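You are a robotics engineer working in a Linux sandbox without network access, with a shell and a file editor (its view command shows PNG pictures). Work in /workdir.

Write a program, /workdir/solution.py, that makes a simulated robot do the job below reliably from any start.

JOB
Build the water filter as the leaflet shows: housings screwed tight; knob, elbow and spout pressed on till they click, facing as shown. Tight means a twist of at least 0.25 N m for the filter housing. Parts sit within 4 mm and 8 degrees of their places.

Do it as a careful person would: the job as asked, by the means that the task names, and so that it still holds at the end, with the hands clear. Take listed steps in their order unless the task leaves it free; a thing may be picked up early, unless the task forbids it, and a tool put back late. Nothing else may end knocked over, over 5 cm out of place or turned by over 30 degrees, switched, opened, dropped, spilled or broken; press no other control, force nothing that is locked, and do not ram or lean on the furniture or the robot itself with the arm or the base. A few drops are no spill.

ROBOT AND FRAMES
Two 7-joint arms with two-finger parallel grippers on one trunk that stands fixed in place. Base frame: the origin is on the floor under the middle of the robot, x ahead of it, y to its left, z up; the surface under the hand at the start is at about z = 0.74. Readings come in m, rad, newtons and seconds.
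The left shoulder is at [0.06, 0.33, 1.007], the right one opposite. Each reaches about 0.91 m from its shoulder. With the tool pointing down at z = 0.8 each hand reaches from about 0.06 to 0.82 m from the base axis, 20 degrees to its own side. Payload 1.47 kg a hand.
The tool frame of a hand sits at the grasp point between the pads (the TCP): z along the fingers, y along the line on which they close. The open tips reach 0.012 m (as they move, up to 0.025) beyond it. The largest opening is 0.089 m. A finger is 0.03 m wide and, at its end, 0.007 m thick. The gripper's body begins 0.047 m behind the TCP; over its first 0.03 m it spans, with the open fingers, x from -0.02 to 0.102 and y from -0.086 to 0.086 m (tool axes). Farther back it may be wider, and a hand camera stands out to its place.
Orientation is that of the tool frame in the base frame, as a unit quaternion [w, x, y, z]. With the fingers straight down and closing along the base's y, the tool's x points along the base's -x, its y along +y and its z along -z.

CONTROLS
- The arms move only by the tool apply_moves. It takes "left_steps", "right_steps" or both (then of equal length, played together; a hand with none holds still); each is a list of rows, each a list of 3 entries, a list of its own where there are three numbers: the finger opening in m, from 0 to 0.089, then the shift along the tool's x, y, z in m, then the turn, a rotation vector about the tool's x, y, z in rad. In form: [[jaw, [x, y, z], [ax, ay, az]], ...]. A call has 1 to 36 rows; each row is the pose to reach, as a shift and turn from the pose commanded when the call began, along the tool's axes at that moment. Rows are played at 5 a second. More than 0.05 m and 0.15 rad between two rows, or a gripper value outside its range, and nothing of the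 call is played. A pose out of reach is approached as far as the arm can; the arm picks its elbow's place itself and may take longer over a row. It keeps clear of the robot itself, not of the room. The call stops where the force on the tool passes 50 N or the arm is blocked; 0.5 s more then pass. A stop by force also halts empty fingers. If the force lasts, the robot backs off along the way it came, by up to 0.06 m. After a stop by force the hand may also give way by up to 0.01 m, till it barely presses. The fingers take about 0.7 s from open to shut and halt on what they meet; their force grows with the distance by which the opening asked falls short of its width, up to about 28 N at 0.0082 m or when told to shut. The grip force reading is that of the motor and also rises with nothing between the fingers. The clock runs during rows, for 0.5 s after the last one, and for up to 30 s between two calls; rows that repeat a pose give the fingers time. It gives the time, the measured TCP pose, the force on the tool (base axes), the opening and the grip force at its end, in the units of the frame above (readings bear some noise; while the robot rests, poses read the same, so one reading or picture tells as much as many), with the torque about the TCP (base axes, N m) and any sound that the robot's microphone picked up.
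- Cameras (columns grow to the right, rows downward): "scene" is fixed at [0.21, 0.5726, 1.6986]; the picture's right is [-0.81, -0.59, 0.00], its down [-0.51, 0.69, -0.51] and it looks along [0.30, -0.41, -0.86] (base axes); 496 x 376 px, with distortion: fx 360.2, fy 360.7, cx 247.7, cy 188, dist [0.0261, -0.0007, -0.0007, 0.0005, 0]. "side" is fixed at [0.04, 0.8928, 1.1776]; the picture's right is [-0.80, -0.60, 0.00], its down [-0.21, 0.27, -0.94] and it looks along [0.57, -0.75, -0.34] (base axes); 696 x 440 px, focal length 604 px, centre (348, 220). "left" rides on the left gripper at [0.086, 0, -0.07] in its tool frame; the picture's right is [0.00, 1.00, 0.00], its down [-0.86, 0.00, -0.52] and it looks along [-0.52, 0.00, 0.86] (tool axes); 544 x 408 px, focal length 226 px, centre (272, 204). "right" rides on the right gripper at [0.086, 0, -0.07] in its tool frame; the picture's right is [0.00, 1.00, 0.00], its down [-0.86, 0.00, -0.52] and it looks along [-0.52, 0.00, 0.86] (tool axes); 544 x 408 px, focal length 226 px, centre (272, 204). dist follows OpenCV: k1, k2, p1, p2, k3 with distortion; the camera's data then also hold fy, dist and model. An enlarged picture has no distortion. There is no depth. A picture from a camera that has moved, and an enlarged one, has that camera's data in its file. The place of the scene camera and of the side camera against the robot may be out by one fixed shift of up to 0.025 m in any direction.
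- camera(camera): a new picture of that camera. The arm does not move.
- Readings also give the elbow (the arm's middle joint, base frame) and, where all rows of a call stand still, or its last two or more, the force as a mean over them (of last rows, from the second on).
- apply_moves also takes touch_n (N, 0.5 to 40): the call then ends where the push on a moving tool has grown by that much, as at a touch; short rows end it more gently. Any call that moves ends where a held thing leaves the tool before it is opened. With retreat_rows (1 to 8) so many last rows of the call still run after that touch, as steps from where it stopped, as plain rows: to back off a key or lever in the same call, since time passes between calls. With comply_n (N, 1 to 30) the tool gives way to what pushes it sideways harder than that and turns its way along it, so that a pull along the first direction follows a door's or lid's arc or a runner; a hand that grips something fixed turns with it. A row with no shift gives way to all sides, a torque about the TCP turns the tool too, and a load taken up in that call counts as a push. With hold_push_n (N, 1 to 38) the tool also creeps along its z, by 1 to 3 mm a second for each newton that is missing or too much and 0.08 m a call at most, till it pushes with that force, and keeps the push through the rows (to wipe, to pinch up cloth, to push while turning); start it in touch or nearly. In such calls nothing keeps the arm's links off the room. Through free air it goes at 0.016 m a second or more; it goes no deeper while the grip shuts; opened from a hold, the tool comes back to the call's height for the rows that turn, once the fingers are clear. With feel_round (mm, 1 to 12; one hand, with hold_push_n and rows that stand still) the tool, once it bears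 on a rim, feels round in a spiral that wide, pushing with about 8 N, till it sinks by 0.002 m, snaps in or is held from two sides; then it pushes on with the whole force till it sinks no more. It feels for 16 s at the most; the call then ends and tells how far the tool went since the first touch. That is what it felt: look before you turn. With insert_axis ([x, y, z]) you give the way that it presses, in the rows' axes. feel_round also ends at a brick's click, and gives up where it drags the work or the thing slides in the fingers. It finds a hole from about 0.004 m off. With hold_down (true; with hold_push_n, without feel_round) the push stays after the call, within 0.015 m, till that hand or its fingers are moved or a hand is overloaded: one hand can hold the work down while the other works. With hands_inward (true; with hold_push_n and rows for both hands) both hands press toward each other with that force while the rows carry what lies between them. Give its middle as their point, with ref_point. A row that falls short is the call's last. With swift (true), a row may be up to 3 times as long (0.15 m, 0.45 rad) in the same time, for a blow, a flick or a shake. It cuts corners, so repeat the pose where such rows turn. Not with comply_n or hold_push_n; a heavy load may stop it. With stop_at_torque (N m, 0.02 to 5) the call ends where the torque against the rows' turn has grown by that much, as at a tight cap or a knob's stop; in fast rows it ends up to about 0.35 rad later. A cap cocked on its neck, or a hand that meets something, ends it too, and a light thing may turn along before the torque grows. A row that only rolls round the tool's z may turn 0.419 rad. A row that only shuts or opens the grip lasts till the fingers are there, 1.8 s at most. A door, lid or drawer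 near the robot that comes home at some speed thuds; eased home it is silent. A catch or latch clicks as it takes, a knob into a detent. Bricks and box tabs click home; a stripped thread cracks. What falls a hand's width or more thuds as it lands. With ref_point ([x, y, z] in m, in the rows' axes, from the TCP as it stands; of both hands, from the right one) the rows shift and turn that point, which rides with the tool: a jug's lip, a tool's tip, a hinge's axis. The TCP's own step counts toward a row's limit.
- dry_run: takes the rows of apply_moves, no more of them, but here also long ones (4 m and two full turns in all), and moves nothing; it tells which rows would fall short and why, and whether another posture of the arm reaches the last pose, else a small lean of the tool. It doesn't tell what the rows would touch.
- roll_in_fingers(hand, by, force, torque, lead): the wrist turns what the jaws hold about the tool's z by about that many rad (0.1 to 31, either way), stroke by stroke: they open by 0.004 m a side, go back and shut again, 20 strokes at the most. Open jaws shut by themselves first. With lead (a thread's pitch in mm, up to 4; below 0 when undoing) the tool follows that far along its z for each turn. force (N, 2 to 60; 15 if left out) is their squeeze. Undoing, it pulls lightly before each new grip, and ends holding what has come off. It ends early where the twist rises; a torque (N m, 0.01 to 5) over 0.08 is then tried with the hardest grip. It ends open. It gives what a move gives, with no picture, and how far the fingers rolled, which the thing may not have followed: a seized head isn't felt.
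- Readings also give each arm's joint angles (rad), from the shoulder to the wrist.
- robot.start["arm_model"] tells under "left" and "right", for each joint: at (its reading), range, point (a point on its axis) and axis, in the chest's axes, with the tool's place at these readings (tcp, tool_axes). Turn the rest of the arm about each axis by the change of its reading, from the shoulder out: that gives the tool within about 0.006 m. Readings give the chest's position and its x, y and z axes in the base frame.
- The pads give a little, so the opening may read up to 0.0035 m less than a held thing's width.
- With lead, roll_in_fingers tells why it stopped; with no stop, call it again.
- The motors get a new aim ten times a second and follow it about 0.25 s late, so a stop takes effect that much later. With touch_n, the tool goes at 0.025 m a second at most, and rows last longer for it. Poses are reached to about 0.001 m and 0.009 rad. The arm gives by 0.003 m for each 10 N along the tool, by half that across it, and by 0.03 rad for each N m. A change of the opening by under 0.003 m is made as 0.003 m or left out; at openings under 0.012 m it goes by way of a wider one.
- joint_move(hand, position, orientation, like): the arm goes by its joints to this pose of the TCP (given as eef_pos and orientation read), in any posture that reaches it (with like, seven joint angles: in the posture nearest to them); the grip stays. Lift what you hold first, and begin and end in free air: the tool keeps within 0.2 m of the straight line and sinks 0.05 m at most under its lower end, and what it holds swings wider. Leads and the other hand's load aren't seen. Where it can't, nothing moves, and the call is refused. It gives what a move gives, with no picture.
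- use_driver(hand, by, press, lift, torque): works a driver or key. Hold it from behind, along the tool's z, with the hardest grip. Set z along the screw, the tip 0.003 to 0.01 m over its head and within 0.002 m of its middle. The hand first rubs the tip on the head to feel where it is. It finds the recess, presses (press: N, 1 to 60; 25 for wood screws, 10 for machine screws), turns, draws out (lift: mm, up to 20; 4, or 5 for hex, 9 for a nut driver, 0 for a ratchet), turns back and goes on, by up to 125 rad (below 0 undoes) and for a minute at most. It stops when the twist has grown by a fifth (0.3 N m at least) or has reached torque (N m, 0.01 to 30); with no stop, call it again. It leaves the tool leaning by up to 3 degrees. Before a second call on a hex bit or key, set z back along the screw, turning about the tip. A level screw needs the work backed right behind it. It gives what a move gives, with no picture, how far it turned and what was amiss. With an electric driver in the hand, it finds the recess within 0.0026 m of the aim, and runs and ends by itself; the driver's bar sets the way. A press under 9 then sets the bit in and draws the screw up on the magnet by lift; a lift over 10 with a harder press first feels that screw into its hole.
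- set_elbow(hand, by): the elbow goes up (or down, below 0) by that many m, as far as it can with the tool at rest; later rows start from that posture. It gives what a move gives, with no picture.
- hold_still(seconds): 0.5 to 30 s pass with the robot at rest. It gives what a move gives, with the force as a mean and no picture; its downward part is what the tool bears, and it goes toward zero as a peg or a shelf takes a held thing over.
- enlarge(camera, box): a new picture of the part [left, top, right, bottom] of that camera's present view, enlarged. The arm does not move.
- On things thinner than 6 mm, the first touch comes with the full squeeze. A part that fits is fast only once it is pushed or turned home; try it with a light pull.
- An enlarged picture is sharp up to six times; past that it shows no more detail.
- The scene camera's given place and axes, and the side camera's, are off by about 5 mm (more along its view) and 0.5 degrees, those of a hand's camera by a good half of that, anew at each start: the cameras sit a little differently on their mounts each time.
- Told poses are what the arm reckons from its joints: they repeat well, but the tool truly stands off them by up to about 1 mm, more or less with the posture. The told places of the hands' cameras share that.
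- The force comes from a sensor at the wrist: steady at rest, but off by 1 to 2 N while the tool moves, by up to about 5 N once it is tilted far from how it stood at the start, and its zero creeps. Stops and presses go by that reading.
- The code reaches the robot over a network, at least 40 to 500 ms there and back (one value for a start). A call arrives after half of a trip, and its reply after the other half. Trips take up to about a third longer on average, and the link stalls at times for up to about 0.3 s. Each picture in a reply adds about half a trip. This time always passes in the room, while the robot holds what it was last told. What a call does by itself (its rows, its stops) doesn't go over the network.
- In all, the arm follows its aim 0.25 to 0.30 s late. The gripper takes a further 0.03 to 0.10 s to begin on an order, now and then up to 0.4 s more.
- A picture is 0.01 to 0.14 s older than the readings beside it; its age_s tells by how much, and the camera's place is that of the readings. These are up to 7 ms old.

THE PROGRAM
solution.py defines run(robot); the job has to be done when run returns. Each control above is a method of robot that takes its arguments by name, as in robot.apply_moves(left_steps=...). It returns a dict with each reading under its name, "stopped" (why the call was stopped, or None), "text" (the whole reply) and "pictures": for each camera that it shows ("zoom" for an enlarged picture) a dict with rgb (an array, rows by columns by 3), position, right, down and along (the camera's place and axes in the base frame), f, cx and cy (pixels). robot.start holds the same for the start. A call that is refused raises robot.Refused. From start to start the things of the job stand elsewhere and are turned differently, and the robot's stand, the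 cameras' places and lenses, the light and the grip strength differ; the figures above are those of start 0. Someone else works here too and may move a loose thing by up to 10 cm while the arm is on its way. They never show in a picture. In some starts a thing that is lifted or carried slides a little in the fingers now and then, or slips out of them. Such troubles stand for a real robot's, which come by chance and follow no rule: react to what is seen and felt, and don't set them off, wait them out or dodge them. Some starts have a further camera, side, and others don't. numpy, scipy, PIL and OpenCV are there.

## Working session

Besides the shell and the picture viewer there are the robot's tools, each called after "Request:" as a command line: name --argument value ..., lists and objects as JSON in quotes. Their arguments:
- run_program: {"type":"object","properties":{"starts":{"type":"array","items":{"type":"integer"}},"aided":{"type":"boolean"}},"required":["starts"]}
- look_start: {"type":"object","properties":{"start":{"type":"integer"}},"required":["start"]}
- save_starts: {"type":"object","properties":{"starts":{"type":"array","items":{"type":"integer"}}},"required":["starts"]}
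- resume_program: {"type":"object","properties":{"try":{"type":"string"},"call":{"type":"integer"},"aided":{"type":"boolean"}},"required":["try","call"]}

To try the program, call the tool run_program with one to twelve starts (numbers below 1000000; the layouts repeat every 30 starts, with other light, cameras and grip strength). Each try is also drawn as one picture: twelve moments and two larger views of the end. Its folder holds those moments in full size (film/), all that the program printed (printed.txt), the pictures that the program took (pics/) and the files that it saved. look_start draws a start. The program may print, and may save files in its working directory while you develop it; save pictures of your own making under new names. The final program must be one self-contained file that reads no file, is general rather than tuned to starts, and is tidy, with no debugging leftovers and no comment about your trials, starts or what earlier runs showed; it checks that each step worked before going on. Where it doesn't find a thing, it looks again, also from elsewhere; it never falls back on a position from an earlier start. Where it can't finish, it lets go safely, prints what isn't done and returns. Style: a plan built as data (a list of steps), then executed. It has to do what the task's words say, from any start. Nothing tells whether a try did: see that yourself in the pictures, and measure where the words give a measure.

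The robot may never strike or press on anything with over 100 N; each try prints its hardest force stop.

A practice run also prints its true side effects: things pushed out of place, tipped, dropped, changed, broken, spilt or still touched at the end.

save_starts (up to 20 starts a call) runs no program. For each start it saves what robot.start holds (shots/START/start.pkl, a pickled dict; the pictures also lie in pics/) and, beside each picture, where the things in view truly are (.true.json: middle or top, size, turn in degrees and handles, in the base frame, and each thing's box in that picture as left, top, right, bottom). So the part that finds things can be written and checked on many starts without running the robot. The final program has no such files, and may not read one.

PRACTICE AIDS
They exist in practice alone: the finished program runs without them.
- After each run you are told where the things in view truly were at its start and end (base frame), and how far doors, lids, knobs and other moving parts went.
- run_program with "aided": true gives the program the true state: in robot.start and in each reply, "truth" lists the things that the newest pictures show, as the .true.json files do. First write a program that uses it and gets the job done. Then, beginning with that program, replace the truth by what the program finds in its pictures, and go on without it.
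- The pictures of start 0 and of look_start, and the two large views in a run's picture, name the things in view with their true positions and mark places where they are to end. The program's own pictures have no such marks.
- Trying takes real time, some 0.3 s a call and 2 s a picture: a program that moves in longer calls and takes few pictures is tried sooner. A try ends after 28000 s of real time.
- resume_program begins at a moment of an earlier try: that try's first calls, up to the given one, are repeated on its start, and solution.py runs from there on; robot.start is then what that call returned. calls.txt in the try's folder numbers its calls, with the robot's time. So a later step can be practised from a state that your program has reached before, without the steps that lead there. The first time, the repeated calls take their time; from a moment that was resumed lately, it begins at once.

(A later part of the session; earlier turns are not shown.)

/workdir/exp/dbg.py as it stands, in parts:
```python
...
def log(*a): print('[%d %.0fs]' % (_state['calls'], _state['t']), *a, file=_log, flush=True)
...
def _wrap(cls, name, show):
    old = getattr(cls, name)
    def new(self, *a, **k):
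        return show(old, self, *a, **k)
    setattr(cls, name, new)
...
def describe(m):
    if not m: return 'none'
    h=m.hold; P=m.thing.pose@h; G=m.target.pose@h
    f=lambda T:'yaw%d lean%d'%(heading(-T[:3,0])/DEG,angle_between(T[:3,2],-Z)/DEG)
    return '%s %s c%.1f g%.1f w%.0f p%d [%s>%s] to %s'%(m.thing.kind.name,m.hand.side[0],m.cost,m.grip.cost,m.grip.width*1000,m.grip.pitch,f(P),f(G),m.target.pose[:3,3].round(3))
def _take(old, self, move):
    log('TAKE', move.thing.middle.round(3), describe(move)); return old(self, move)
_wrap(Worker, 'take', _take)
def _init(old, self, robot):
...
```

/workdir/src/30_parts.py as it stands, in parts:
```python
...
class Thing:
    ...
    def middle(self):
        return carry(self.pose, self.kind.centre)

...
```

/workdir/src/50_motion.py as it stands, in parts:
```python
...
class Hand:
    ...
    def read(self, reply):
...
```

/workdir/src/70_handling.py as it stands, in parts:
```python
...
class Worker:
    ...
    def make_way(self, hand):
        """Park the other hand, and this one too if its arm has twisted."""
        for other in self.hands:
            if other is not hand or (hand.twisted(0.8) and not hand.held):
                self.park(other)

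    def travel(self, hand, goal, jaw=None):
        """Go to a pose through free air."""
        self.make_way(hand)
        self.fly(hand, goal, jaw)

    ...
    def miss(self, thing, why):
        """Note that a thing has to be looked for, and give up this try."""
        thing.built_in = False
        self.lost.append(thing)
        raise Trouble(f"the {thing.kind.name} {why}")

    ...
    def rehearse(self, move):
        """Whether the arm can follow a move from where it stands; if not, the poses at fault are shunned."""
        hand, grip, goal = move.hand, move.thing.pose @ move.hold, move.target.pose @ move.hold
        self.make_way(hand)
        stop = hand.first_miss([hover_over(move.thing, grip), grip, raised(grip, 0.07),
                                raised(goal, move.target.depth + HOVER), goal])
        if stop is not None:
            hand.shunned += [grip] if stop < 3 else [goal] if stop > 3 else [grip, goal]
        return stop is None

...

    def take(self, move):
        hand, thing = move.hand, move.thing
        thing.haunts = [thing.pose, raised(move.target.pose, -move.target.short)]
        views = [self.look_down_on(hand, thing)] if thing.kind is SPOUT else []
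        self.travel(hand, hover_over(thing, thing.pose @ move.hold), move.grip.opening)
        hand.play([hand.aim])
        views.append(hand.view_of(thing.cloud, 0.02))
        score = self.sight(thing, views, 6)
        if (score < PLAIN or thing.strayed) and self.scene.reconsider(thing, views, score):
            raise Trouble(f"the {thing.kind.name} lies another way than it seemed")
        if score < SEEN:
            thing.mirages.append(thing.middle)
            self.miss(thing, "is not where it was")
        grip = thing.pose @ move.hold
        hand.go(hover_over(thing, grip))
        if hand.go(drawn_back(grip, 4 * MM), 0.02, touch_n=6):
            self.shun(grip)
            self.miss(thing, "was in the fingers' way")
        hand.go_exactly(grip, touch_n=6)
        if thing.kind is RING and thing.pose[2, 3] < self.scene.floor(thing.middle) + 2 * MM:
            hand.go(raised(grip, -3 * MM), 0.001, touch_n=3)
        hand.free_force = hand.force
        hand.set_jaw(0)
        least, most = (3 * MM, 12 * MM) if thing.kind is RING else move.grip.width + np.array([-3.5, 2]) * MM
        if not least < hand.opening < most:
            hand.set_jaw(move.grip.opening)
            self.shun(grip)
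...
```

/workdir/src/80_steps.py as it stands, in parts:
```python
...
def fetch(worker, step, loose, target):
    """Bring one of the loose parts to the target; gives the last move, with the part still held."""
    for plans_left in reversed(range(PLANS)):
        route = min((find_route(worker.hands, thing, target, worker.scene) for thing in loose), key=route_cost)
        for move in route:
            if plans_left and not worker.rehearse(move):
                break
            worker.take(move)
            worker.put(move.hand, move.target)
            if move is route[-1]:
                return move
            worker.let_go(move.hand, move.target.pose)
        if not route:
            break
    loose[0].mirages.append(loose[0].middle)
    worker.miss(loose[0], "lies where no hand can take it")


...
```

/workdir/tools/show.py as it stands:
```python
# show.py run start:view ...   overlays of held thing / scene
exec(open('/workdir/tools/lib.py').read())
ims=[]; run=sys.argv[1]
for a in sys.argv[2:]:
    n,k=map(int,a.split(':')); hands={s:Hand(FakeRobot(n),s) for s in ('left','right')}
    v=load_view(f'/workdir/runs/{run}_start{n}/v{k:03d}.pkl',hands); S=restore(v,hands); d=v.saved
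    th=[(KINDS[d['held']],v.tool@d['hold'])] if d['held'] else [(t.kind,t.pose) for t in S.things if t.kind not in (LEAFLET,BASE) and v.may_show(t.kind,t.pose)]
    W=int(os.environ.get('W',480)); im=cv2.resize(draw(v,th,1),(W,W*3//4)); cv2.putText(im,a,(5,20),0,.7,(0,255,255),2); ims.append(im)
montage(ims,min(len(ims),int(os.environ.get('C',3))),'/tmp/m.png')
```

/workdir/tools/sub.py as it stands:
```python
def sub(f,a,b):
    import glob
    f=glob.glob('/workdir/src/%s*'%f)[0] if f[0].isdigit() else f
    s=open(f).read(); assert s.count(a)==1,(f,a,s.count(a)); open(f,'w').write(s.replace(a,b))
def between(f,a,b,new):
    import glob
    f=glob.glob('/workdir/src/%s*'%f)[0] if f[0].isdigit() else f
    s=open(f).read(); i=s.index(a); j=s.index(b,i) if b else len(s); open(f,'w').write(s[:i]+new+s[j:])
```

```bash
cd /workdir; cat > /tmp/e.py <<'E'
exec(open('/workdir/tools/sub.py').read())
sub('70','''        self.make_way(hand)
        stop = hand.first_miss''','''        stop = hand.first_miss''')
sub('70','''    def take(self, move):
        hand, thing = move.hand, move.thing
        thing.haunts''','''    def approach(self, move, rehearsed):
        """Hover over a thing and see just where it lies; gives whether the arm can follow the move."""
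        hand, thing = move.hand, move.thing
        self.make_way(hand)
        if rehearsed and not self.rehearse(move):
            return False
        thing.haunts''')
sub('70','''            self.miss(thing, "is not where it was")
        grip = thing.pose @ move.hold
''','''            self.miss(thing, "is not where it was")
        return not rehearsed or self.rehearse(move)

    def take(self, move):
        hand, thing = move.hand, move.thing
        grip = thing.pose @ move.hold
''')
sub('80','''            if plans_left and not worker.rehearse(move):''','''            if not worker.approach(move, rehearsed=plans_left > 0):''')
sub('exp/dbg.py','''def _take(old, self, move):
    log('TAKE', move.thing.middle.round(3), describe(move)); return old(self, move)
_wrap(Worker, 'take', _take)''','''def _take(old, self, move, **k):
    log('TAKE', move.thing.middle.round(3), describe(move)); return old(self, move, **k)
_wrap(Worker, 'approach', _take)''')
E
python3 /tmp/e.py; sed -n '/TAKE.*spout/,$p' runs/021_start32/log.txt | cut -c1-170 | awk 'length>0' | head -90
```

```text
[633 1433s] TAKE [ 0.663 -0.186  0.832] spout r c6.0 g0.0 w9 p-50 [yaw96 lean50>yaw89 lean49] to [0.648 0.019 0.79 ]
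[634 1436s]   . r [ 0.6577 -0.2404  1.0031] w88.9 F [ 0.5  0.3 -0.2] J3 0.4 J7 -1.5 E1.26 
[635 1436s]   . r [ 0.6578 -0.2404  1.0039] w88.9 F [ 0.7  0.1 -0.3] J3 0.4 J7 -1.5 E1.26 
[637 1441s]   . r [ 0.7024 -0.2483  0.9325] w25.5 F [ 0.4 -0.3 -0.1] J3 0.1 J7 1.0 E1.17 
[638 1442s]   . r [ 0.7048 -0.2478  0.929 ] w25.5 F [ 0.6 -0.2 -0.3] J3 0.1 J7 1.1 E1.16 
[639 1444s]   . r [ 0.7038 -0.2485  0.9288] w25.5 F [ 0.1 -0.1 -0.1] J3 0.1 J7 1.1 E1.16 
[640 1444s] locate v118 spout  sup 0.64 col 0.50 moved [-1.1  0.1  0. ] [ 0.   0.  -0.1] 
[640 1444s] SIGHT spout 0.5223442767170476 [ 0.6964 -0.1825  0.768 ] yaw 7.0
[641 1447s]   . r [ 0.705  -0.249   0.9287] w25.5 F [-0.1 -0.2  0.4] J3 0.1 J7 1.1 E1.16 
[642 1452s]   . r [ 0.699  -0.2041  0.8326] w25.5 F [ 0.4 -0.4  0. ] J3 0.1 J7 1.0 E1.14 
[643 1453s]   . r [ 0.6991 -0.202   0.8292] w25.5 F [ 0.1 -0.8  0. ] J3 0.1 J7 1.0 E1.14 
[644 1455s]   . r [ 0.6988 -0.2011  0.8282] w25.5 F [ 0.4 -0.6 -0.3] J3 0.1 J7 1.0 E1.14 
[645 1456s]   . r [ 0.6988 -0.2011  0.8282] w9.6 F [ 0.3 -0.4 -0.5] J3 0.1 J7 1.0 E1.14 
[646 1459s]   . r [ 0.6989 -0.2017  0.8629] w9.6 F [ 0.2 -0.5 -1.4] J3 0.1 J7 1.1 E1.15 
[647 1460s]   . r [ 0.6478 -0.0002  0.8913] w9.6 F [ 0.5 -0.4 -0.5] J3 0.2 J7 1.2 E1.21 
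[648 1461s]   . r [ 0.6481 -0.0002  0.8918] w9.6 F [ 0.4 -0.3 -0.5] J3 0.2 J7 1.2 E1.21 
[649 1461s] locate v120 spout HELD sup 0.71 col 0.21 moved [-0.  -0.2 10.3] [ 3.5 -0.1 -0. ] 
[649 1461s] locate v120 spout HELD sup 0.53 col 0.21 moved [-0.  0. 10.] [-0.  0. -0.] 
[649 1461s] held v120 spout True moved [-0.3 -0.2 -0.2] [-0.3  0.   0.5] 
[650 1463s]   . r [ 0.648  -0.0002  0.8915] w9.6 F [ 0.7 -0.4 -0.9] J3 0.2 J7 1.2 E1.21 
[651 1465s]   . r [ 0.648  -0.0003  0.8711] w9.6 F [ 0.2 -0.7 -0.7] J3 0.2 J7 1.2 E1.20 
[652 1468s]   . r [0.6477 0.0004 0.8627] w9.6 F [0.  0.  0.4] J3 0.2 J7 1.2 E1.20 stopped in row 9 (right hand): TOUCH; the commanded pose now lies on the row's line, as 
[653 1470s]   . r [0.6477 0.0003 0.8622] w9.6 F [ 0.  -0.4  0. ] J3 0.2 J7 1.2 E1.20 stopped in row 7 (right hand): TOUCH; the commanded pose now lies on the row's line, 
[654 1488s]   . r [0.6463 0.0016 0.8489] w9.6 F [ 2.7 -2.2  7.5] J3 0.2 J7 1.1 E1.19  the right tool went since the first touch: [-0.0013, 0.0013, -0.001]
[654 1488s] LOWERED spout True [-1.2  1.5 -1.6]
[655 1489s]   . r [0.646  0.0016 0.8488] w9.6 F [ 0.9 -2.1  9.2] J3 0.2 J7 1.1 E1.19 
[656 1490s]   . r [0.6462 0.0017 0.8487] w9.6 F [ 0.4 -2.4 10.5] J3 0.2 J7 1.1 E1.19 
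[657 1490s]   . r [0.6461 0.0017 0.8486] w9.6 F [ 0.9 -1.9 11.3] J3 0.2 J7 1.1 E1.19 
[658 1491s]   . r [0.6462 0.0015 0.8485] w9.6 F [ 0.6 -1.4 12.5] J3 0.2 J7 1.1 E1.19 
[659 1492s]   . r [0.6473 0.0003 0.8476] w9.6 F [ 2.1 -2.4 12.9] J3 0.2 J7 1.1 E1.19  heard: snap
[660 1493s]   . r [0.647  0.0003 0.8475] w9.6 F [ 3.9 -1.4  7.5] J3 0.2 J7 1.1 E1.19 
[661 1494s]   . r [0.6471 0.0003 0.8474] w18.5 F [ 0.  -0.4 -0.1] J3 0.2 J7 1.1 E1.19 
[662 1498s]   . r [ 0.6432 -0.0451  0.9407] w18.5 F [ 0.1 -0.5 -0.8] J3 0.2 J7 1.2 E1.24 
[662 1498s] SHORT [ 3.8 -2.   6.9] [0.07 0.52 0.19 1.63 0.95 1.   1.24]
[664 1502s]   . r [ 0.6285 -0.035   1.0114] w18.5 F [ 0.3 -0.4  0. ] J3 0.4 J7 -0.9 E1.24 
[665 1504s]   . r [ 0.6263 -0.0323  1.0256] w18.5 F [ 0.3 -0.2 -0.5] J3 0.5 J7 -1.4 E1.23 
[666 1505s]   . r [ 0.6264 -0.0323  1.0255] w18.5 F [ 0.2 -0.2 -0.4] J3 0.5 J7 -1.4 E1.23 
[667 1505s] locate v121 spout  sup 0.55 col 0.63 moved [-0.2 -2.3  0. ] [0.  0.  7.3] 
[667 1505s] SIGHT spout 0.4834558681861181 [0.6475 0.0206 0.789 ] yaw 6.8
[667 1505s] PRINT spout pressed into the o: the spout does not sit in its place
[668 1509s]   . r [ 0.3317 -0.5217  1.0514] w18.5 F [ 0.4  0.2 -0.1] J3 0.0 J7 -1.8 E1.29 
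[669 1513s]   . l [0.544  0.1015 0.9821] w88.9 F [ 0.5  0.  -1.2] J3 0.4 J7 -2.0 E1.29 
[671 1514s]   . l [0.6636 0.0886 0.9693] w88.9 F [ 0.6 -0.5 -1.3] J3 0.4 J7 -1.9 E1.20 
[673 1516s]   . l [0.6305 0.0101 0.975 ] w88.9 F [ 0.8  0.2 -0.9] J3 0.4 J7 -1.7 E1.20 
[674 1516s] doubtful v125 []
[674 1516s] claim spout 0.40 [0.618 0.005 0.85 ] z1.0 | spout 0.40 [0.615 0.012 0.853] z1.0 | spout 0.37 [0.615 0.009 0.856] z1.0 | spout 0.34 [0.614 0.017 0.853] z1.0 LE
[675 1529s]   . l [0.5617 0.1481 0.9671] w88.9 F [ 1.4 -0.1 -0.8] J3 0.0 J7 0.6 E1.30 
[676 1530s]   . l [0.5617 0.1482 0.9671] w88.9 F [ 1.6  0.2 -0.9] J3 0.0 J7 0.6 E1.30 
[677 1530s] locate v126 outline of the base  sup 0.49 col nan moved [0.4 2.3 0. ] [0. 0. 0.] 
[678 1534s]   . l [0.4696 0.0726 1.0605] w88.9 F [ 0.7  0.1 -1.3] J3 -0.0 J7 -1.9 E1.30 
[680 1536s]   . l [0.6437 0.22   1.0512] w88.9 F [ 0.8 -0.2 -0.9] J3 -0.2 J7 -1.9 E1.23 
[682 1538s]   . l [0.4459 0.3736 1.056 ] w88.9 F [ 1.2 -0.1 -1.6] J3 -0.3 J7 -2.0 E1.29 
[684 1541s]   . l [0.6529 0.5153 1.0544] w88.9 F [ 0.9  0.3 -1.4] J3 -0.4 J7 -1.9 E1.22 
[686 1544s]   . l [0.4772 0.5697 1.0516] w88.9 F [ 0.9 -0.1 -1.2] J3 -0.6 J7 -2.0 E1.30 
[688 1545s]   . l [0.3302 0.5201 1.0498] w88.9 F [ 1.   0.3 -1. ] J3 -0.3 J7 -1.7 E1.28 
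[689 1548s]   . l [0.3305 0.52   1.05  ] w88.9 F [ 0.7  0.1 -0.6] J3 0.0 J7 -1.8 E1.29 
[690 1551s]   . r [ 0.4696 -0.0735  1.0615] w88.4 F [ 0.2 -0.1 -0.2] J3 0.5 J7 -1.9 E1.30 
[692 1553s]   . r [ 0.645  -0.22    1.0514] w88.4 F [ 0.   0.  -0.3] J3 0.3 J7 -1.8 E1.23 
[694 1556s]   . r [ 0.4488 -0.3735  1.057 ] w88.4 F [ 0.  -0.5  0.6] J3 0.1 J7 -2.2 E1.30 
[696 1559s]   . r [ 0.6555 -0.5151  1.0547] w88.4 F [0.  0.4 0.1] J3 0.1 J7 -1.8 E1.22 
[698 1561s]   . r [ 0.4808 -0.5703  1.0518] w88.4 F [ 0.3 -0.1  0.1] J3 -0.0 J7 -2.0 E1.30 
[699 1561s] TAKE [0.618 0.005 0.85 ] spout r c6.6 g3.0 w9 p40 [yaw-77 lean40>yaw-105 lean40] to [0.648 0.019 0.79 ]
[700 1569s]   . r [ 0.6276 -0.0478  1.0244] w88.4 F [ 0.3  0.2 -0.1] J3 0.5 J7 -1.4 E1.23 
[701 1571s]   . r [ 0.6278 -0.0481  1.023 ] w88.4 F [ 0.6  0.1 -0.3] J3 0.5 J7 -1.4 E1.23 
[703 1572s]   . r [ 0.6575 -0.0305  0.9505] w25.2 F [ 0.5 -0.1 -0.9] J3 0.6 J7 -1.6 E1.19 
[704 1573s]   . r [ 0.6575 -0.0306  0.951 ] w25.2 F [ 0.5 -0.1 -0.5] J3 0.6 J7 -1.6 E1.19 
[705 1573s] locate v137 spout  sup 0.69 col 0.49 moved [-2.1  4.7  0. ] [-0.  -0.  -4.1] 
[705 1573s] SIGHT spout 0.5059932040617269 [0.6468 0.0223 0.787 ] yaw 22.9
[706 1578s]   . r [ 0.6535 -0.0281  0.9509] w25.2 F [ 0.1  0.3 -0.2] J3 0.6 J7 -1.6 E1.20 
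[707 1583s]   . r [0.6482 0.0059 0.8557] w25.2 F [ 0.3  0.3 -0.2] J3 0.6 J7 -1.6 E1.17 
[708 1584s]   . r [0.6479 0.0069 0.8515] w25.2 F [ 0.4 -0.1 -0.4] J3 0.6 J7 -1.6 E1.17 
[709 1586s]   . r [0.6493 0.0069 0.8503] w25.2 F [ 0.3 -0.4  0.1] J3 0.6 J7 -1.6 E1.17 
[710 1587s]   . r [0.649  0.007  0.8501] w9.6 F [-0.5 -0.1 -0.1] J3 0.6 J7 -1.6 E1.17 
[711 1590s]   . r [0.6487 0.0071 0.8856] w9.6 F [-0.1 -0.1 -1. ] J3 0.6 J7 -1.6 E1.18  heard: pop
[712 1591s]   . r [0.6436 0.0044 0.894 ] w9.6 F [ 0.3 -0.2 -0.9] J3 0.6 J7 -1.4 E1.23 
[713 1592s]   . r [0.6438 0.0044 0.894 ] w9.6 F [ 0.5  0.  -0.7] J3 0.6 J7 -1.4 E1.23 
[714 1592s] locate v139 spout HELD sup 0.59 col 0.27 moved [-0.  -0.  -4.3] [ 2.  -0.6 -0. ] 
[714 1592s] locate v139 spout HELD sup 0.55 col 0.43 moved [ 0.   0.  11.4] [ 0. -0. -0.] 
[714 1592s] held v139 spout True moved [ 1.2  0.5 -0.5] [-0.3 -0.   1. ] 
[715 1594s]   . r [0.6438 0.0045 0.8933] w9.6 F [ 0.5 -0.2 -0.4] J3 0.6 J7 -1.4 E1.23 
[716 1595s]   . r [0.6429 0.0041 0.8937] w9.6 F [ 0.3 -0.1 -0.3] J3 0.6 J7 -1.4 E1.23 
[717 1596s]   . r [0.643  0.0042 0.8935] w9.6 F [ 0.3  0.  -0.3] J3 0.6 J7 -1.4 E1.23 
[718 1599s]   . r [0.643  0.0042 0.8731] w9.6 F [ 0.1  0.1 -0.7] J3 0.6 J7 -1.4 E1.22 
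[719 1601s]   . r [0.6435 0.0055 0.8642] w9.6 F [0.6 1.  0.2] J3 0.6 J7 -1.4 E1.21 stopped in row 9 (right hand): TOUCH; the commanded pose now lies on the row's line, as
[720 1603s]   . r [0.6436 0.006  0.8635] w9.6 F [-0.1  2.1  0.9] J3 0.6 J7 -1.4 E1.21 stopped in row 7 (right hand): TOUCH; the commanded pose now lies on the row's line,
[721 1606s]   . r [0.6441 0.0061 0.8513] w9.6 F [-0.3  0.4  1.7] J3 0.6 J7 -1.4 E1.21 stopped in row 2 (right hand): it sank and bears again, or is held from two sides; t
[721 1606s] LOWERED spout True [ 0.9  1.9 -1.1]
[722 1607s]   . r [0.6441 0.0062 0.8513] w9.6 F [-0.4  0.1  2.2] J3 0.6 J7 -1.4 E1.21 
[723 1608s]   . r [0.6441 0.0062 0.8512] w9.6 F [-0.7 -0.2  4.1] J3 0.6 J7 -1.4 E1.21 
[724 1609s]   . r [0.6442 0.0062 0.8512] w9.6 F [-1.4 -0.6  5.5] J3 0.6 J7 -1.4 E1.21 
```

```bash
cd /workdir; python3 tools/show.py 021 32:118 32:119 32:120 32:121 32:122 32:137; grep -E "SIGHT spout|LOWERED spout|held.*spout" runs/021_start*/log.txt | sed 's/runs.021_start//; s/.log.txt//' | cut -c1-110
```

```text
31:[607 1391s] SIGHT spout 0.5923734777930827 [ 0.6225 -0.3735  0.768 ] yaw 11.8
31:[616 1410s] held v111 spout True moved [-0.9 -0.2 -0.4] [0.1 0.  0.6] 
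31:[621 1422s] LOWERED spout True [ 0.2 -2.1  0.4]
31:[637 1441s] SIGHT spout 0.5464273076107735 [ 0.5997 -0.1795  0.789 ] yaw 0.9
32:[640 1444s] SIGHT spout 0.5223442767170476 [ 0.6964 -0.1825  0.768 ] yaw 7.0
32:[649 1461s] held v120 spout True moved [-0.3 -0.2 -0.2] [-0.3  0.   0.5] 
32:[654 1488s] LOWERED spout True [-1.2  1.5 -1.6]
32:[667 1505s] SIGHT spout 0.4834558681861181 [0.6475 0.0206 0.789 ] yaw 6.8
32:[705 1573s] SIGHT spout 0.5059932040617269 [0.6468 0.0223 0.787 ] yaw 22.9
32:[714 1592s] held v139 spout True moved [ 1.2  0.5 -0.5] [-0.3 -0.   1. ] 
32:[721 1606s] LOWERED spout True [ 0.9  1.9 -1.1]
32:[738 1623s] SIGHT spout 0.5074987312204138 [0.6485 0.0212 0.789 ] yaw -0.1
40:[596 1633s] SIGHT spout 0.5339208005542101 [ 0.6638 -0.3708  0.768 ] yaw -1.8
40:[605 1654s] held v93 spout True moved [-1.2 -0.3 -0.8] [-0.  -0.   0.5] 
40:[610 1667s] LOWERED spout True [-0.1  0.8  1. ]
40:[627 1693s] SIGHT spout 0.5632275619562582 [ 0.5989 -0.1794  0.789 ] yaw 0.0
41:[564 1405s] SIGHT spout 0.4222713403585838 [ 0.7132 -0.2389  0.768 ] yaw -1.9
41:[574 1426s] held v88 spout True moved [-0.9 -0.3 -0.7] [-0.5  0.   0.7] 
41:[580 1440s] LOWERED spout True [-0.1 -0.9  0.4]
41:[597 1462s] SIGHT spout 0.4980477024139492 [ 0.5998 -0.0301  0.789 ] yaw 0.1
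42:[614 1469s] SIGHT spout 0.4354811235890119 [ 0.6776 -0.3692  0.768 ] yaw 3.6
42:[623 1487s] held v96 spout True moved [-0.4 -0.2 -0.1] [0.  0.  0.3] 
42:[626 1495s] LOWERED spout True [ 0.4 -0.1  0.6]
42:[642 1514s] SIGHT spout 0.5032082806173999 [ 0.5999 -0.1792  0.789 ] yaw -0.1
43:[663 1620s] SIGHT spout 0.5759912182839021 [ 0.6862 -0.23    0.768 ] yaw -6.6
43:[673 1641s] held v102 spout True moved [-1.  -0.3 -0.7] [-0.1 -0.   0.5] 
43:[679 1656s] LOWERED spout True [ 0.6 -0.1  1. ]
43:[696 1680s] SIGHT spout 0.5539606278290593 [ 0.5983 -0.0306  0.789 ] yaw 0.4
44:[614 1442s] SIGHT spout 0.47488135752653504 [ 0.664  -0.1854  0.768 ] yaw 0.5
44:[623 1460s] held v99 spout True moved [-0.7 -0.4 -0.4] [-0.4  0.   0.7] 
44:[627 1470s] LOWERED spout True [-0.4 -0.5  0.5]
44:[646 1492s] SIGHT spout 0.43039691937314506 [0.5996 0.0217 0.789 ] yaw 0.7
45:[620 1452s] SIGHT spout 0.46359109459828873 [ 0.7096 -0.1851  0.768 ] yaw 0.0
45:[630 1473s] held v95 spout True moved [-0.7 -0.3  0.1] [ 0.5 -0.   0.8] 
45:[636 1487s] LOWERED spout True [ 0.2 -0.7  0.2]
45:[655 1510s] SIGHT spout 0.5514761247068658 [0.6505 0.0209 0.789 ] yaw 1.3
47:[569 1516s] SIGHT spout 0.5378550764406099 [ 0.6254 -0.2338  0.768 ] yaw -5.6
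47:[577 1534s] held v90 spout True moved [-0.6 -0.1 -0.4] [-0.1  0.   0.2] 
47:[581 1547s] LOWERED spout True [ 0.6 -0.4  0.6]
47:[598 1571s] SIGHT spout 0.5864421777018298 [ 0.5994 -0.0309  0.789 ] yaw 0.4
48:[640 1504s] SIGHT spout 0.5248199963699989 [ 0.6599 -0.2796  0.768 ] yaw 0.2
48:[649 1522s] held v102 spout True moved [-1.  -0.4 -0.5] [0.1 0.  0.5] 
48:[652 1530s] LOWERED spout True [0.4 0.3 1. ]
48:[669 1550s] SIGHT spout 0.5317397923256607 [ 0.5986 -0.0807  0.789 ] yaw 0.2
49:[583 1333s] SIGHT spout 0.49754509465525704 [ 0.688  -0.3391  0.768 ] yaw -9.9
49:[593 1352s] held v90 spout True moved [ 0.7 -0.3  0.8] [ 0.2 -0.   0.2] 
49:[598 1363s] LOWERED spout True [ 0.5 -0.7 -1. ]
49:[615 1383s] SIGHT spout 0.5400050129749008 [ 0.5984 -0.13    0.789 ] yaw 0.1
```

View /tmp/m.png

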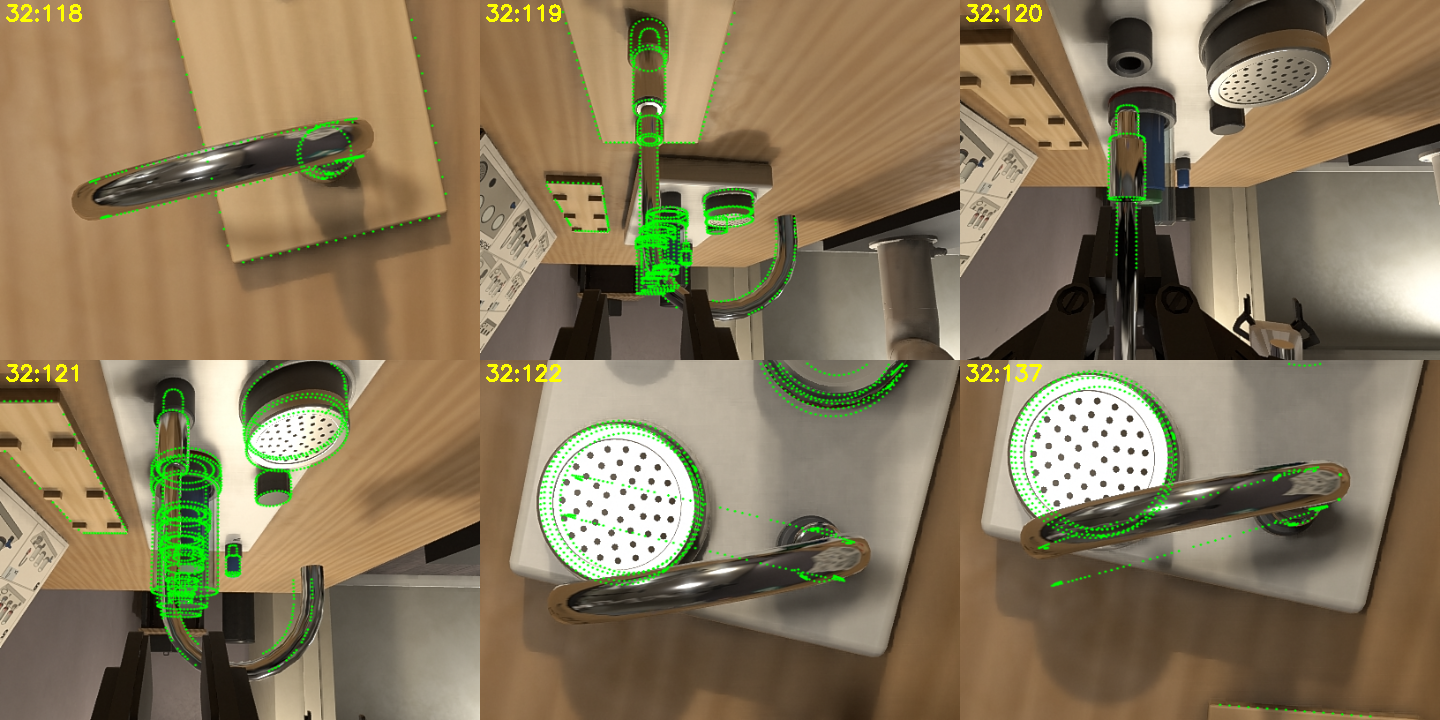

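```bash
cd /workdir; ls; wc -l src/*; cat src/80_steps.py
```

```text
exp
pics
runs
shots
solution.py
src
start0
tools
    29 src/00_head.py
   203 src/10_geometry.py
    30 src/20_hand_model.py
   111 src/30_parts.py
   248 src/40_vision.py
   181 src/45_finding.py
   179 src/47_scene.py
   223 src/50_motion.py
   226 src/60_planning.py
   373 src/70_handling.py
   247 src/80_steps.py
  2050 total


# ---------------------------------------------------------------- making the parts fast

PRESS_LIMIT = 32
TIGHT, THREAD_LEAD = 0.35, 4


def lay_in(worker, hand, seat):
    worker.let_go(hand, seat)


def best_ring_pose(views, screens, seat):
    """Fit a ring that lies at the foot of its neck, or has caught on the rim with one side up."""
    def tried(T, spread):
        T, support = fit(RING, T, views, spread, (3, 2, 1.2, 0.7), screens)
        return T, support * np.sqrt(colour_fit(RING, T, views, screens))

    caught = [seat @ turn(Z, yaw) @ shift(aside * MM, 0, height * MM) @ turn(Y, tilt * DEG) @ pose(-RING.centre)
              for yaw in EVERY_YAW for tilt, aside, height in ((14, 0, 10), (22, 2, 12.5))]
    return max([tried(seat, (1.5, 1.5, 0, 0, 0, 0))] + [tried(T, (1.5, 1.5, 1, 5, 5, 0)) for T in caught],
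               key=lambda one: one[1])


def ring_on_neck(worker, hand, ring, seat):
    """See how a ring lies on its neck; unless it is plainly down, it is also looked at from the side."""
    views, screens = [hand.view_of(carry(seat, RING.cloud), 0.015)], worker.scene.screens([ring])
    ring.pose, score = best_ring_pose(views, screens, seat)
    if score < 0.7 or not ring.sits_at(seat):
        views.append(worker.look_down_on(hand, Thing(RING, seat), 0.1 * hand.sign * Y - 0.05 * X))
        ring.pose, score = best_ring_pose(views, screens, seat)
    if score < 0.55:
        worker.miss(ring, "is not on its neck")


def stroke_down(worker, ring, seat, clear):
    """Stroke a caught ring's high side outward and down, with the fingertips clear (m) of the neck's axis."""
    outward, room = unit(-ring.pose[:3, 2] * (1, 1, 0)), Room(worker.scene, [ring])

    def tips_at(quarter, radius, height):
        place = seat[:3, 3] + (radius + (PAD_HALF, 7 * MM)[quarter % 2]) * outward + (height + tip_reach(0)) * Z
        return tool_pose(place, heading(outward) + quarter * np.pi / 2)

    hand, quarter = min(product(worker.hands, range(4)),
                        key=lambda way: way[0].strain(tips_at(way[1], clear, 0.02)) + 0.5 * (way[1] % 2)
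                        + room.crowding(tips_at(way[1], clear, 0.02), 0) + 2 * distance(way[0].pose, seat))
    hand.set_jaw(0)
    worker.travel(hand, tips_at(quarter, 0.012, 0.045))
    hand.go_exactly(tips_at(quarter, 0.012, 0.028))
    hand.go(tips_at(quarter, clear, 0.016), 0.002, touch_n=5)
    hand.go(tips_at(quarter, clear, hand.aim[2, 3] - tip_reach(0) - seat[2, 3]), 0.0015, rest=2)
    hand.go(tips_at(quarter, clear, 0.005), 0.002, touch_n=8)
    hand.go(tips_at(quarter, clear, 0.07), 0.015)
    return hand


def settle_ring(worker, hand, ring, seat):
    for clear in (24.5, 25.5, 24, 26):
        ring_on_neck(worker, hand, ring, seat)
        if ring.sits_at(seat):
            return
        hand = stroke_down(worker, ring, seat, clear * MM)
    raise Trouble("the sealing ring stays caught on the rim")


def press(hand, give):
    """Push straight down, harder and harder, till it clicks or the tool has sunk by give (m).

    The tool yields to sideways forces, which would cock the part.
    """
    top = hand.pose[2, 3]
    while not hand.clicked and hand.push()[2] < PRESS_LIMIT and top - hand.pose[2, 3] < give:
        if top - hand.aim[2, 3] > give + 0.015 or hand.give_way(1.2 * MM):
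            break
    hand.go(hand.pose, 0.005)
    return hand.clicked


def press_with_fingertips(worker, thing):
    """Press on a part's top; gives whether it clicked."""
    top = carry(thing.pose, (0, 0, thing.kind.height + tip_reach(0)))
    room = Room(worker.scene)
    hand, T = min(product(worker.hands, (tool_pose(top, yaw * DEG) for yaw in YAWS)),
                  key=lambda way: way[0].strain(way[1]) + room.crowding(raised(way[1], 0.004), 0))
    hand.set_jaw(0)
    worker.travel(hand, raised(T, HOVER))
    hand.go_exactly(raised(T, 0.008))
    hand.clicked, hand.free_force = False, hand.force
    hand.go(raised(T, -0.006), 0.0015, touch_n=3)
    press(hand, 0.005)
    worker.withdraw(hand, thing)
    return hand.clicked


def click_in(worker, hand, seat):
    """Press a part home in the grip; one that slides in the fingers first is pressed on its top.

    The spout, which has no such top, stays in the fingers unless it clicks.
    """
    thing = hand.held
    if not press(hand, 0.008 if thing.kind is SPOUT else 0.006) and thing.kind is SPOUT:
        raise Trouble("the spout did not click")
    worker.let_go(hand, seat)
    if not hand.clicked:
        check_seat(worker, thing, seat)
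        if thing.kind is SPOUT or not press_with_fingertips(worker, thing):
            worker.miss(thing, "did not click")
    thing.fast = True


def screw_on(worker, hand, seat):
    """Turn a housing down its thread till it is tight; one that binds early is turned back."""
    thing, hand.held = hand.held, None
    hand.set_jaw(hand.grip.loose)
    hand.go_exactly(frame((*thing.pose[:2, 3], hand.pose[2, 3]), -Z, hand.pose[:3, 0]))
    rolled, tight = 0.0, False
    for _ in range(5):
        if not tight:
            more, tight = hand.roll(11, TIGHT, THREAD_LEAD)
            rolled += more
    if tight and rolled > 10:
        thing.pose = seat
    elif tight:
        hand.roll(-rolled - 1, 2 * TIGHT, -THREAD_LEAD)
    hand.set_jaw(hand.grip.loose)
    worker.withdraw(hand, thing)
    if thing.pose is not seat:
        worker.miss(thing, "did not take its thread")
    for inside in worker.scene.things:
        inside.fast |= distance(inside.pose, raised(seat, 0.03)) < 0.04 and inside.built_in or inside is thing


# ---------------------------------------------------------------- the plan

Step = namedtuple("Step", "words kind mate seat short depth fix")


def on_deck(at, height=0.0):
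    return shift(at[0] * MM, at[1] * MM, (DECK + height) * MM)


STAGES = list(zip(("left", "middle", "right"), NECKS, CARTRIDGES.values()))

# seat: where the part ends, on its mate. short: how far above the seat (mm) it first comes
# to rest in the fingers. depth: how far (mm) it has gone into or over its mate by then.
PLAN = [
    *(Step(f"ring round the {side} neck", RING, BASE, on_deck(at), 18.5, 0, lay_in)
      for side, at, _ in STAGES),
    *(Step(f"{cartridge.name} into the {side} neck", cartridge, BASE, on_deck(at), 0, 17, lay_in)
      for side, at, cartridge in STAGES),
    *(Step(f"plug into the {cartridge.name}", PLUG, cartridge, shift(z=66 * MM), 0, 8, lay_in)
      for _, _, cartridge in STAGES),
    *(Step(f"housing screwed onto the {side} neck", HOUSING, BASE, on_deck(at, 4), 11, 69, screw_on)
      for side, at, _ in STAGES),
    Step("knob pressed onto the valve", KNOB, BASE, on_deck(VALVE, 4.5), 1.3, 11, click_in),
    Step("elbow pressed into the inlet", ELBOW, BASE, on_deck(INLET, 2), 1.3, 16, click_in),
    Step("cup into its seat", CUP, BASE, on_deck(CUP_SEAT), 0, 5, lay_in),
    Step("grate onto the cup", GRATE, CUP, shift(z=15 * MM), 0, 5, lay_in),
    Step("spout pressed into the outlet", SPOUT, BASE, on_deck(OUTLET, 17), 1.3, 16, click_in),
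]
TRIES, PLANS = 7, 8


def fetch(worker, step, loose, target):
    """Bring one of the loose parts to the target; gives the last move, with the part still held."""
    for plans_left in reversed(range(PLANS)):
        route = min((find_route(worker.hands, thing, target, worker.scene) for thing in loose), key=route_cost)
        for move in route:
            if not worker.approach(move, rehearsed=plans_left > 0):
                break
            worker.take(move)
            worker.put(move.hand, move.target)
            if move is route[-1]:
                return move
            worker.let_go(move.hand, move.target.pose)
        if not route:
            break
    loose[0].mirages.append(loose[0].middle)
    worker.miss(loose[0], "lies where no hand can take it")


def check_seat(worker, thing, seat):
    """A click or a tight thread shows that a part is home; the others, and how parts face, are looked at."""
    hand = worker.hand_at(thing)
    if thing.kind is RING:
        settle_ring(worker, hand, thing, seat)
    elif not (thing.fast and thing.kind.round):
        views = [hand.view_of(thing.cloud, 0.02)] + ([worker.look_down_on(hand, thing)] if thing.kind is SPOUT else [])
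        seen = worker.sight(thing, views, 5) > SEEN
        if thing.fast:
            thing.pose = pose(seat[:3, 3], thing.pose[:3, :3])
        if not ((seen or thing.fast) and thing.sits_at(seat)):
            worker.miss(thing, "does not sit in its place")


def build_in(worker, step):
    """Fetch a part, fit it and check that it sits in its place; gives the part."""
    worker.recover()
    if step.mate is BASE:
        worker.sight_base()
    scene = worker.scene
    mate = scene.every(step.mate)[0]
    seat = mate.pose @ step.seat
    if all(thing.built_in for thing in scene.every(step.kind)):
        worker.review(seat[:3, 3], [Thing(step.kind, seat)])
    loose = [thing for thing in scene.every(step.kind) if not thing.built_in]
    thing = min(loose, key=lambda thing: distance(thing.pose, seat))
    on_neck = step.kind is RING and np.linalg.norm(thing.middle - seat[:3, 3] - 0.008 * Z) < 0.009
    if on_neck or (thing.sits_at(seat) and (thing.fast or step.fix is lay_in)):
        worker.look_down_on(worker.hand_at(thing), thing)
    else:
        move = fetch(worker, step, loose, Target(raised(seat, step.short * MM), step.kind.round, mate,
                                                 step.short * MM, step.depth * MM, step.fix is screw_on))
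        thing, seat = move.thing, raised(move.target.pose, -step.short * MM)
        step.fix(worker, move.hand, seat)
    check_seat(worker, thing, seat)
    thing.built_in = True
    return thing


def attempt(words, action, *arguments):
    """Do something that may fail; gives its result, or says why it failed and gives None."""
    try:
        return action(*arguments) or True
    except Exception as trouble:
        print(f"{words}: {trouble}")
        return None


def run(robot):
    worker, parts = Worker(robot), {}
    tries = dict.fromkeys((step.words for step in PLAN), TRIES)

    def undone():
        return [step for step in PLAN if not (parts.get(step.words) and parts[step.words].built_in)]

    if any(attempt("survey", worker.survey) for _ in range(3)):
        while undone() and tries[undone()[0].words]:
            step = undone()[0]
            tries[step.words] -= 1
            parts[step.words] = attempt(step.words, build_in, worker, step)
            if not undone():
                attempt("last look", worker.review, parts[step.words].middle)
    attempt("letting go", worker.free_hands)
    for hand in worker.hands:
        attempt("hands clear", worker.park, hand)
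    print(f"Not done from this step on: {undone()[0].words}." if undone() else "The water filter is built.")
```

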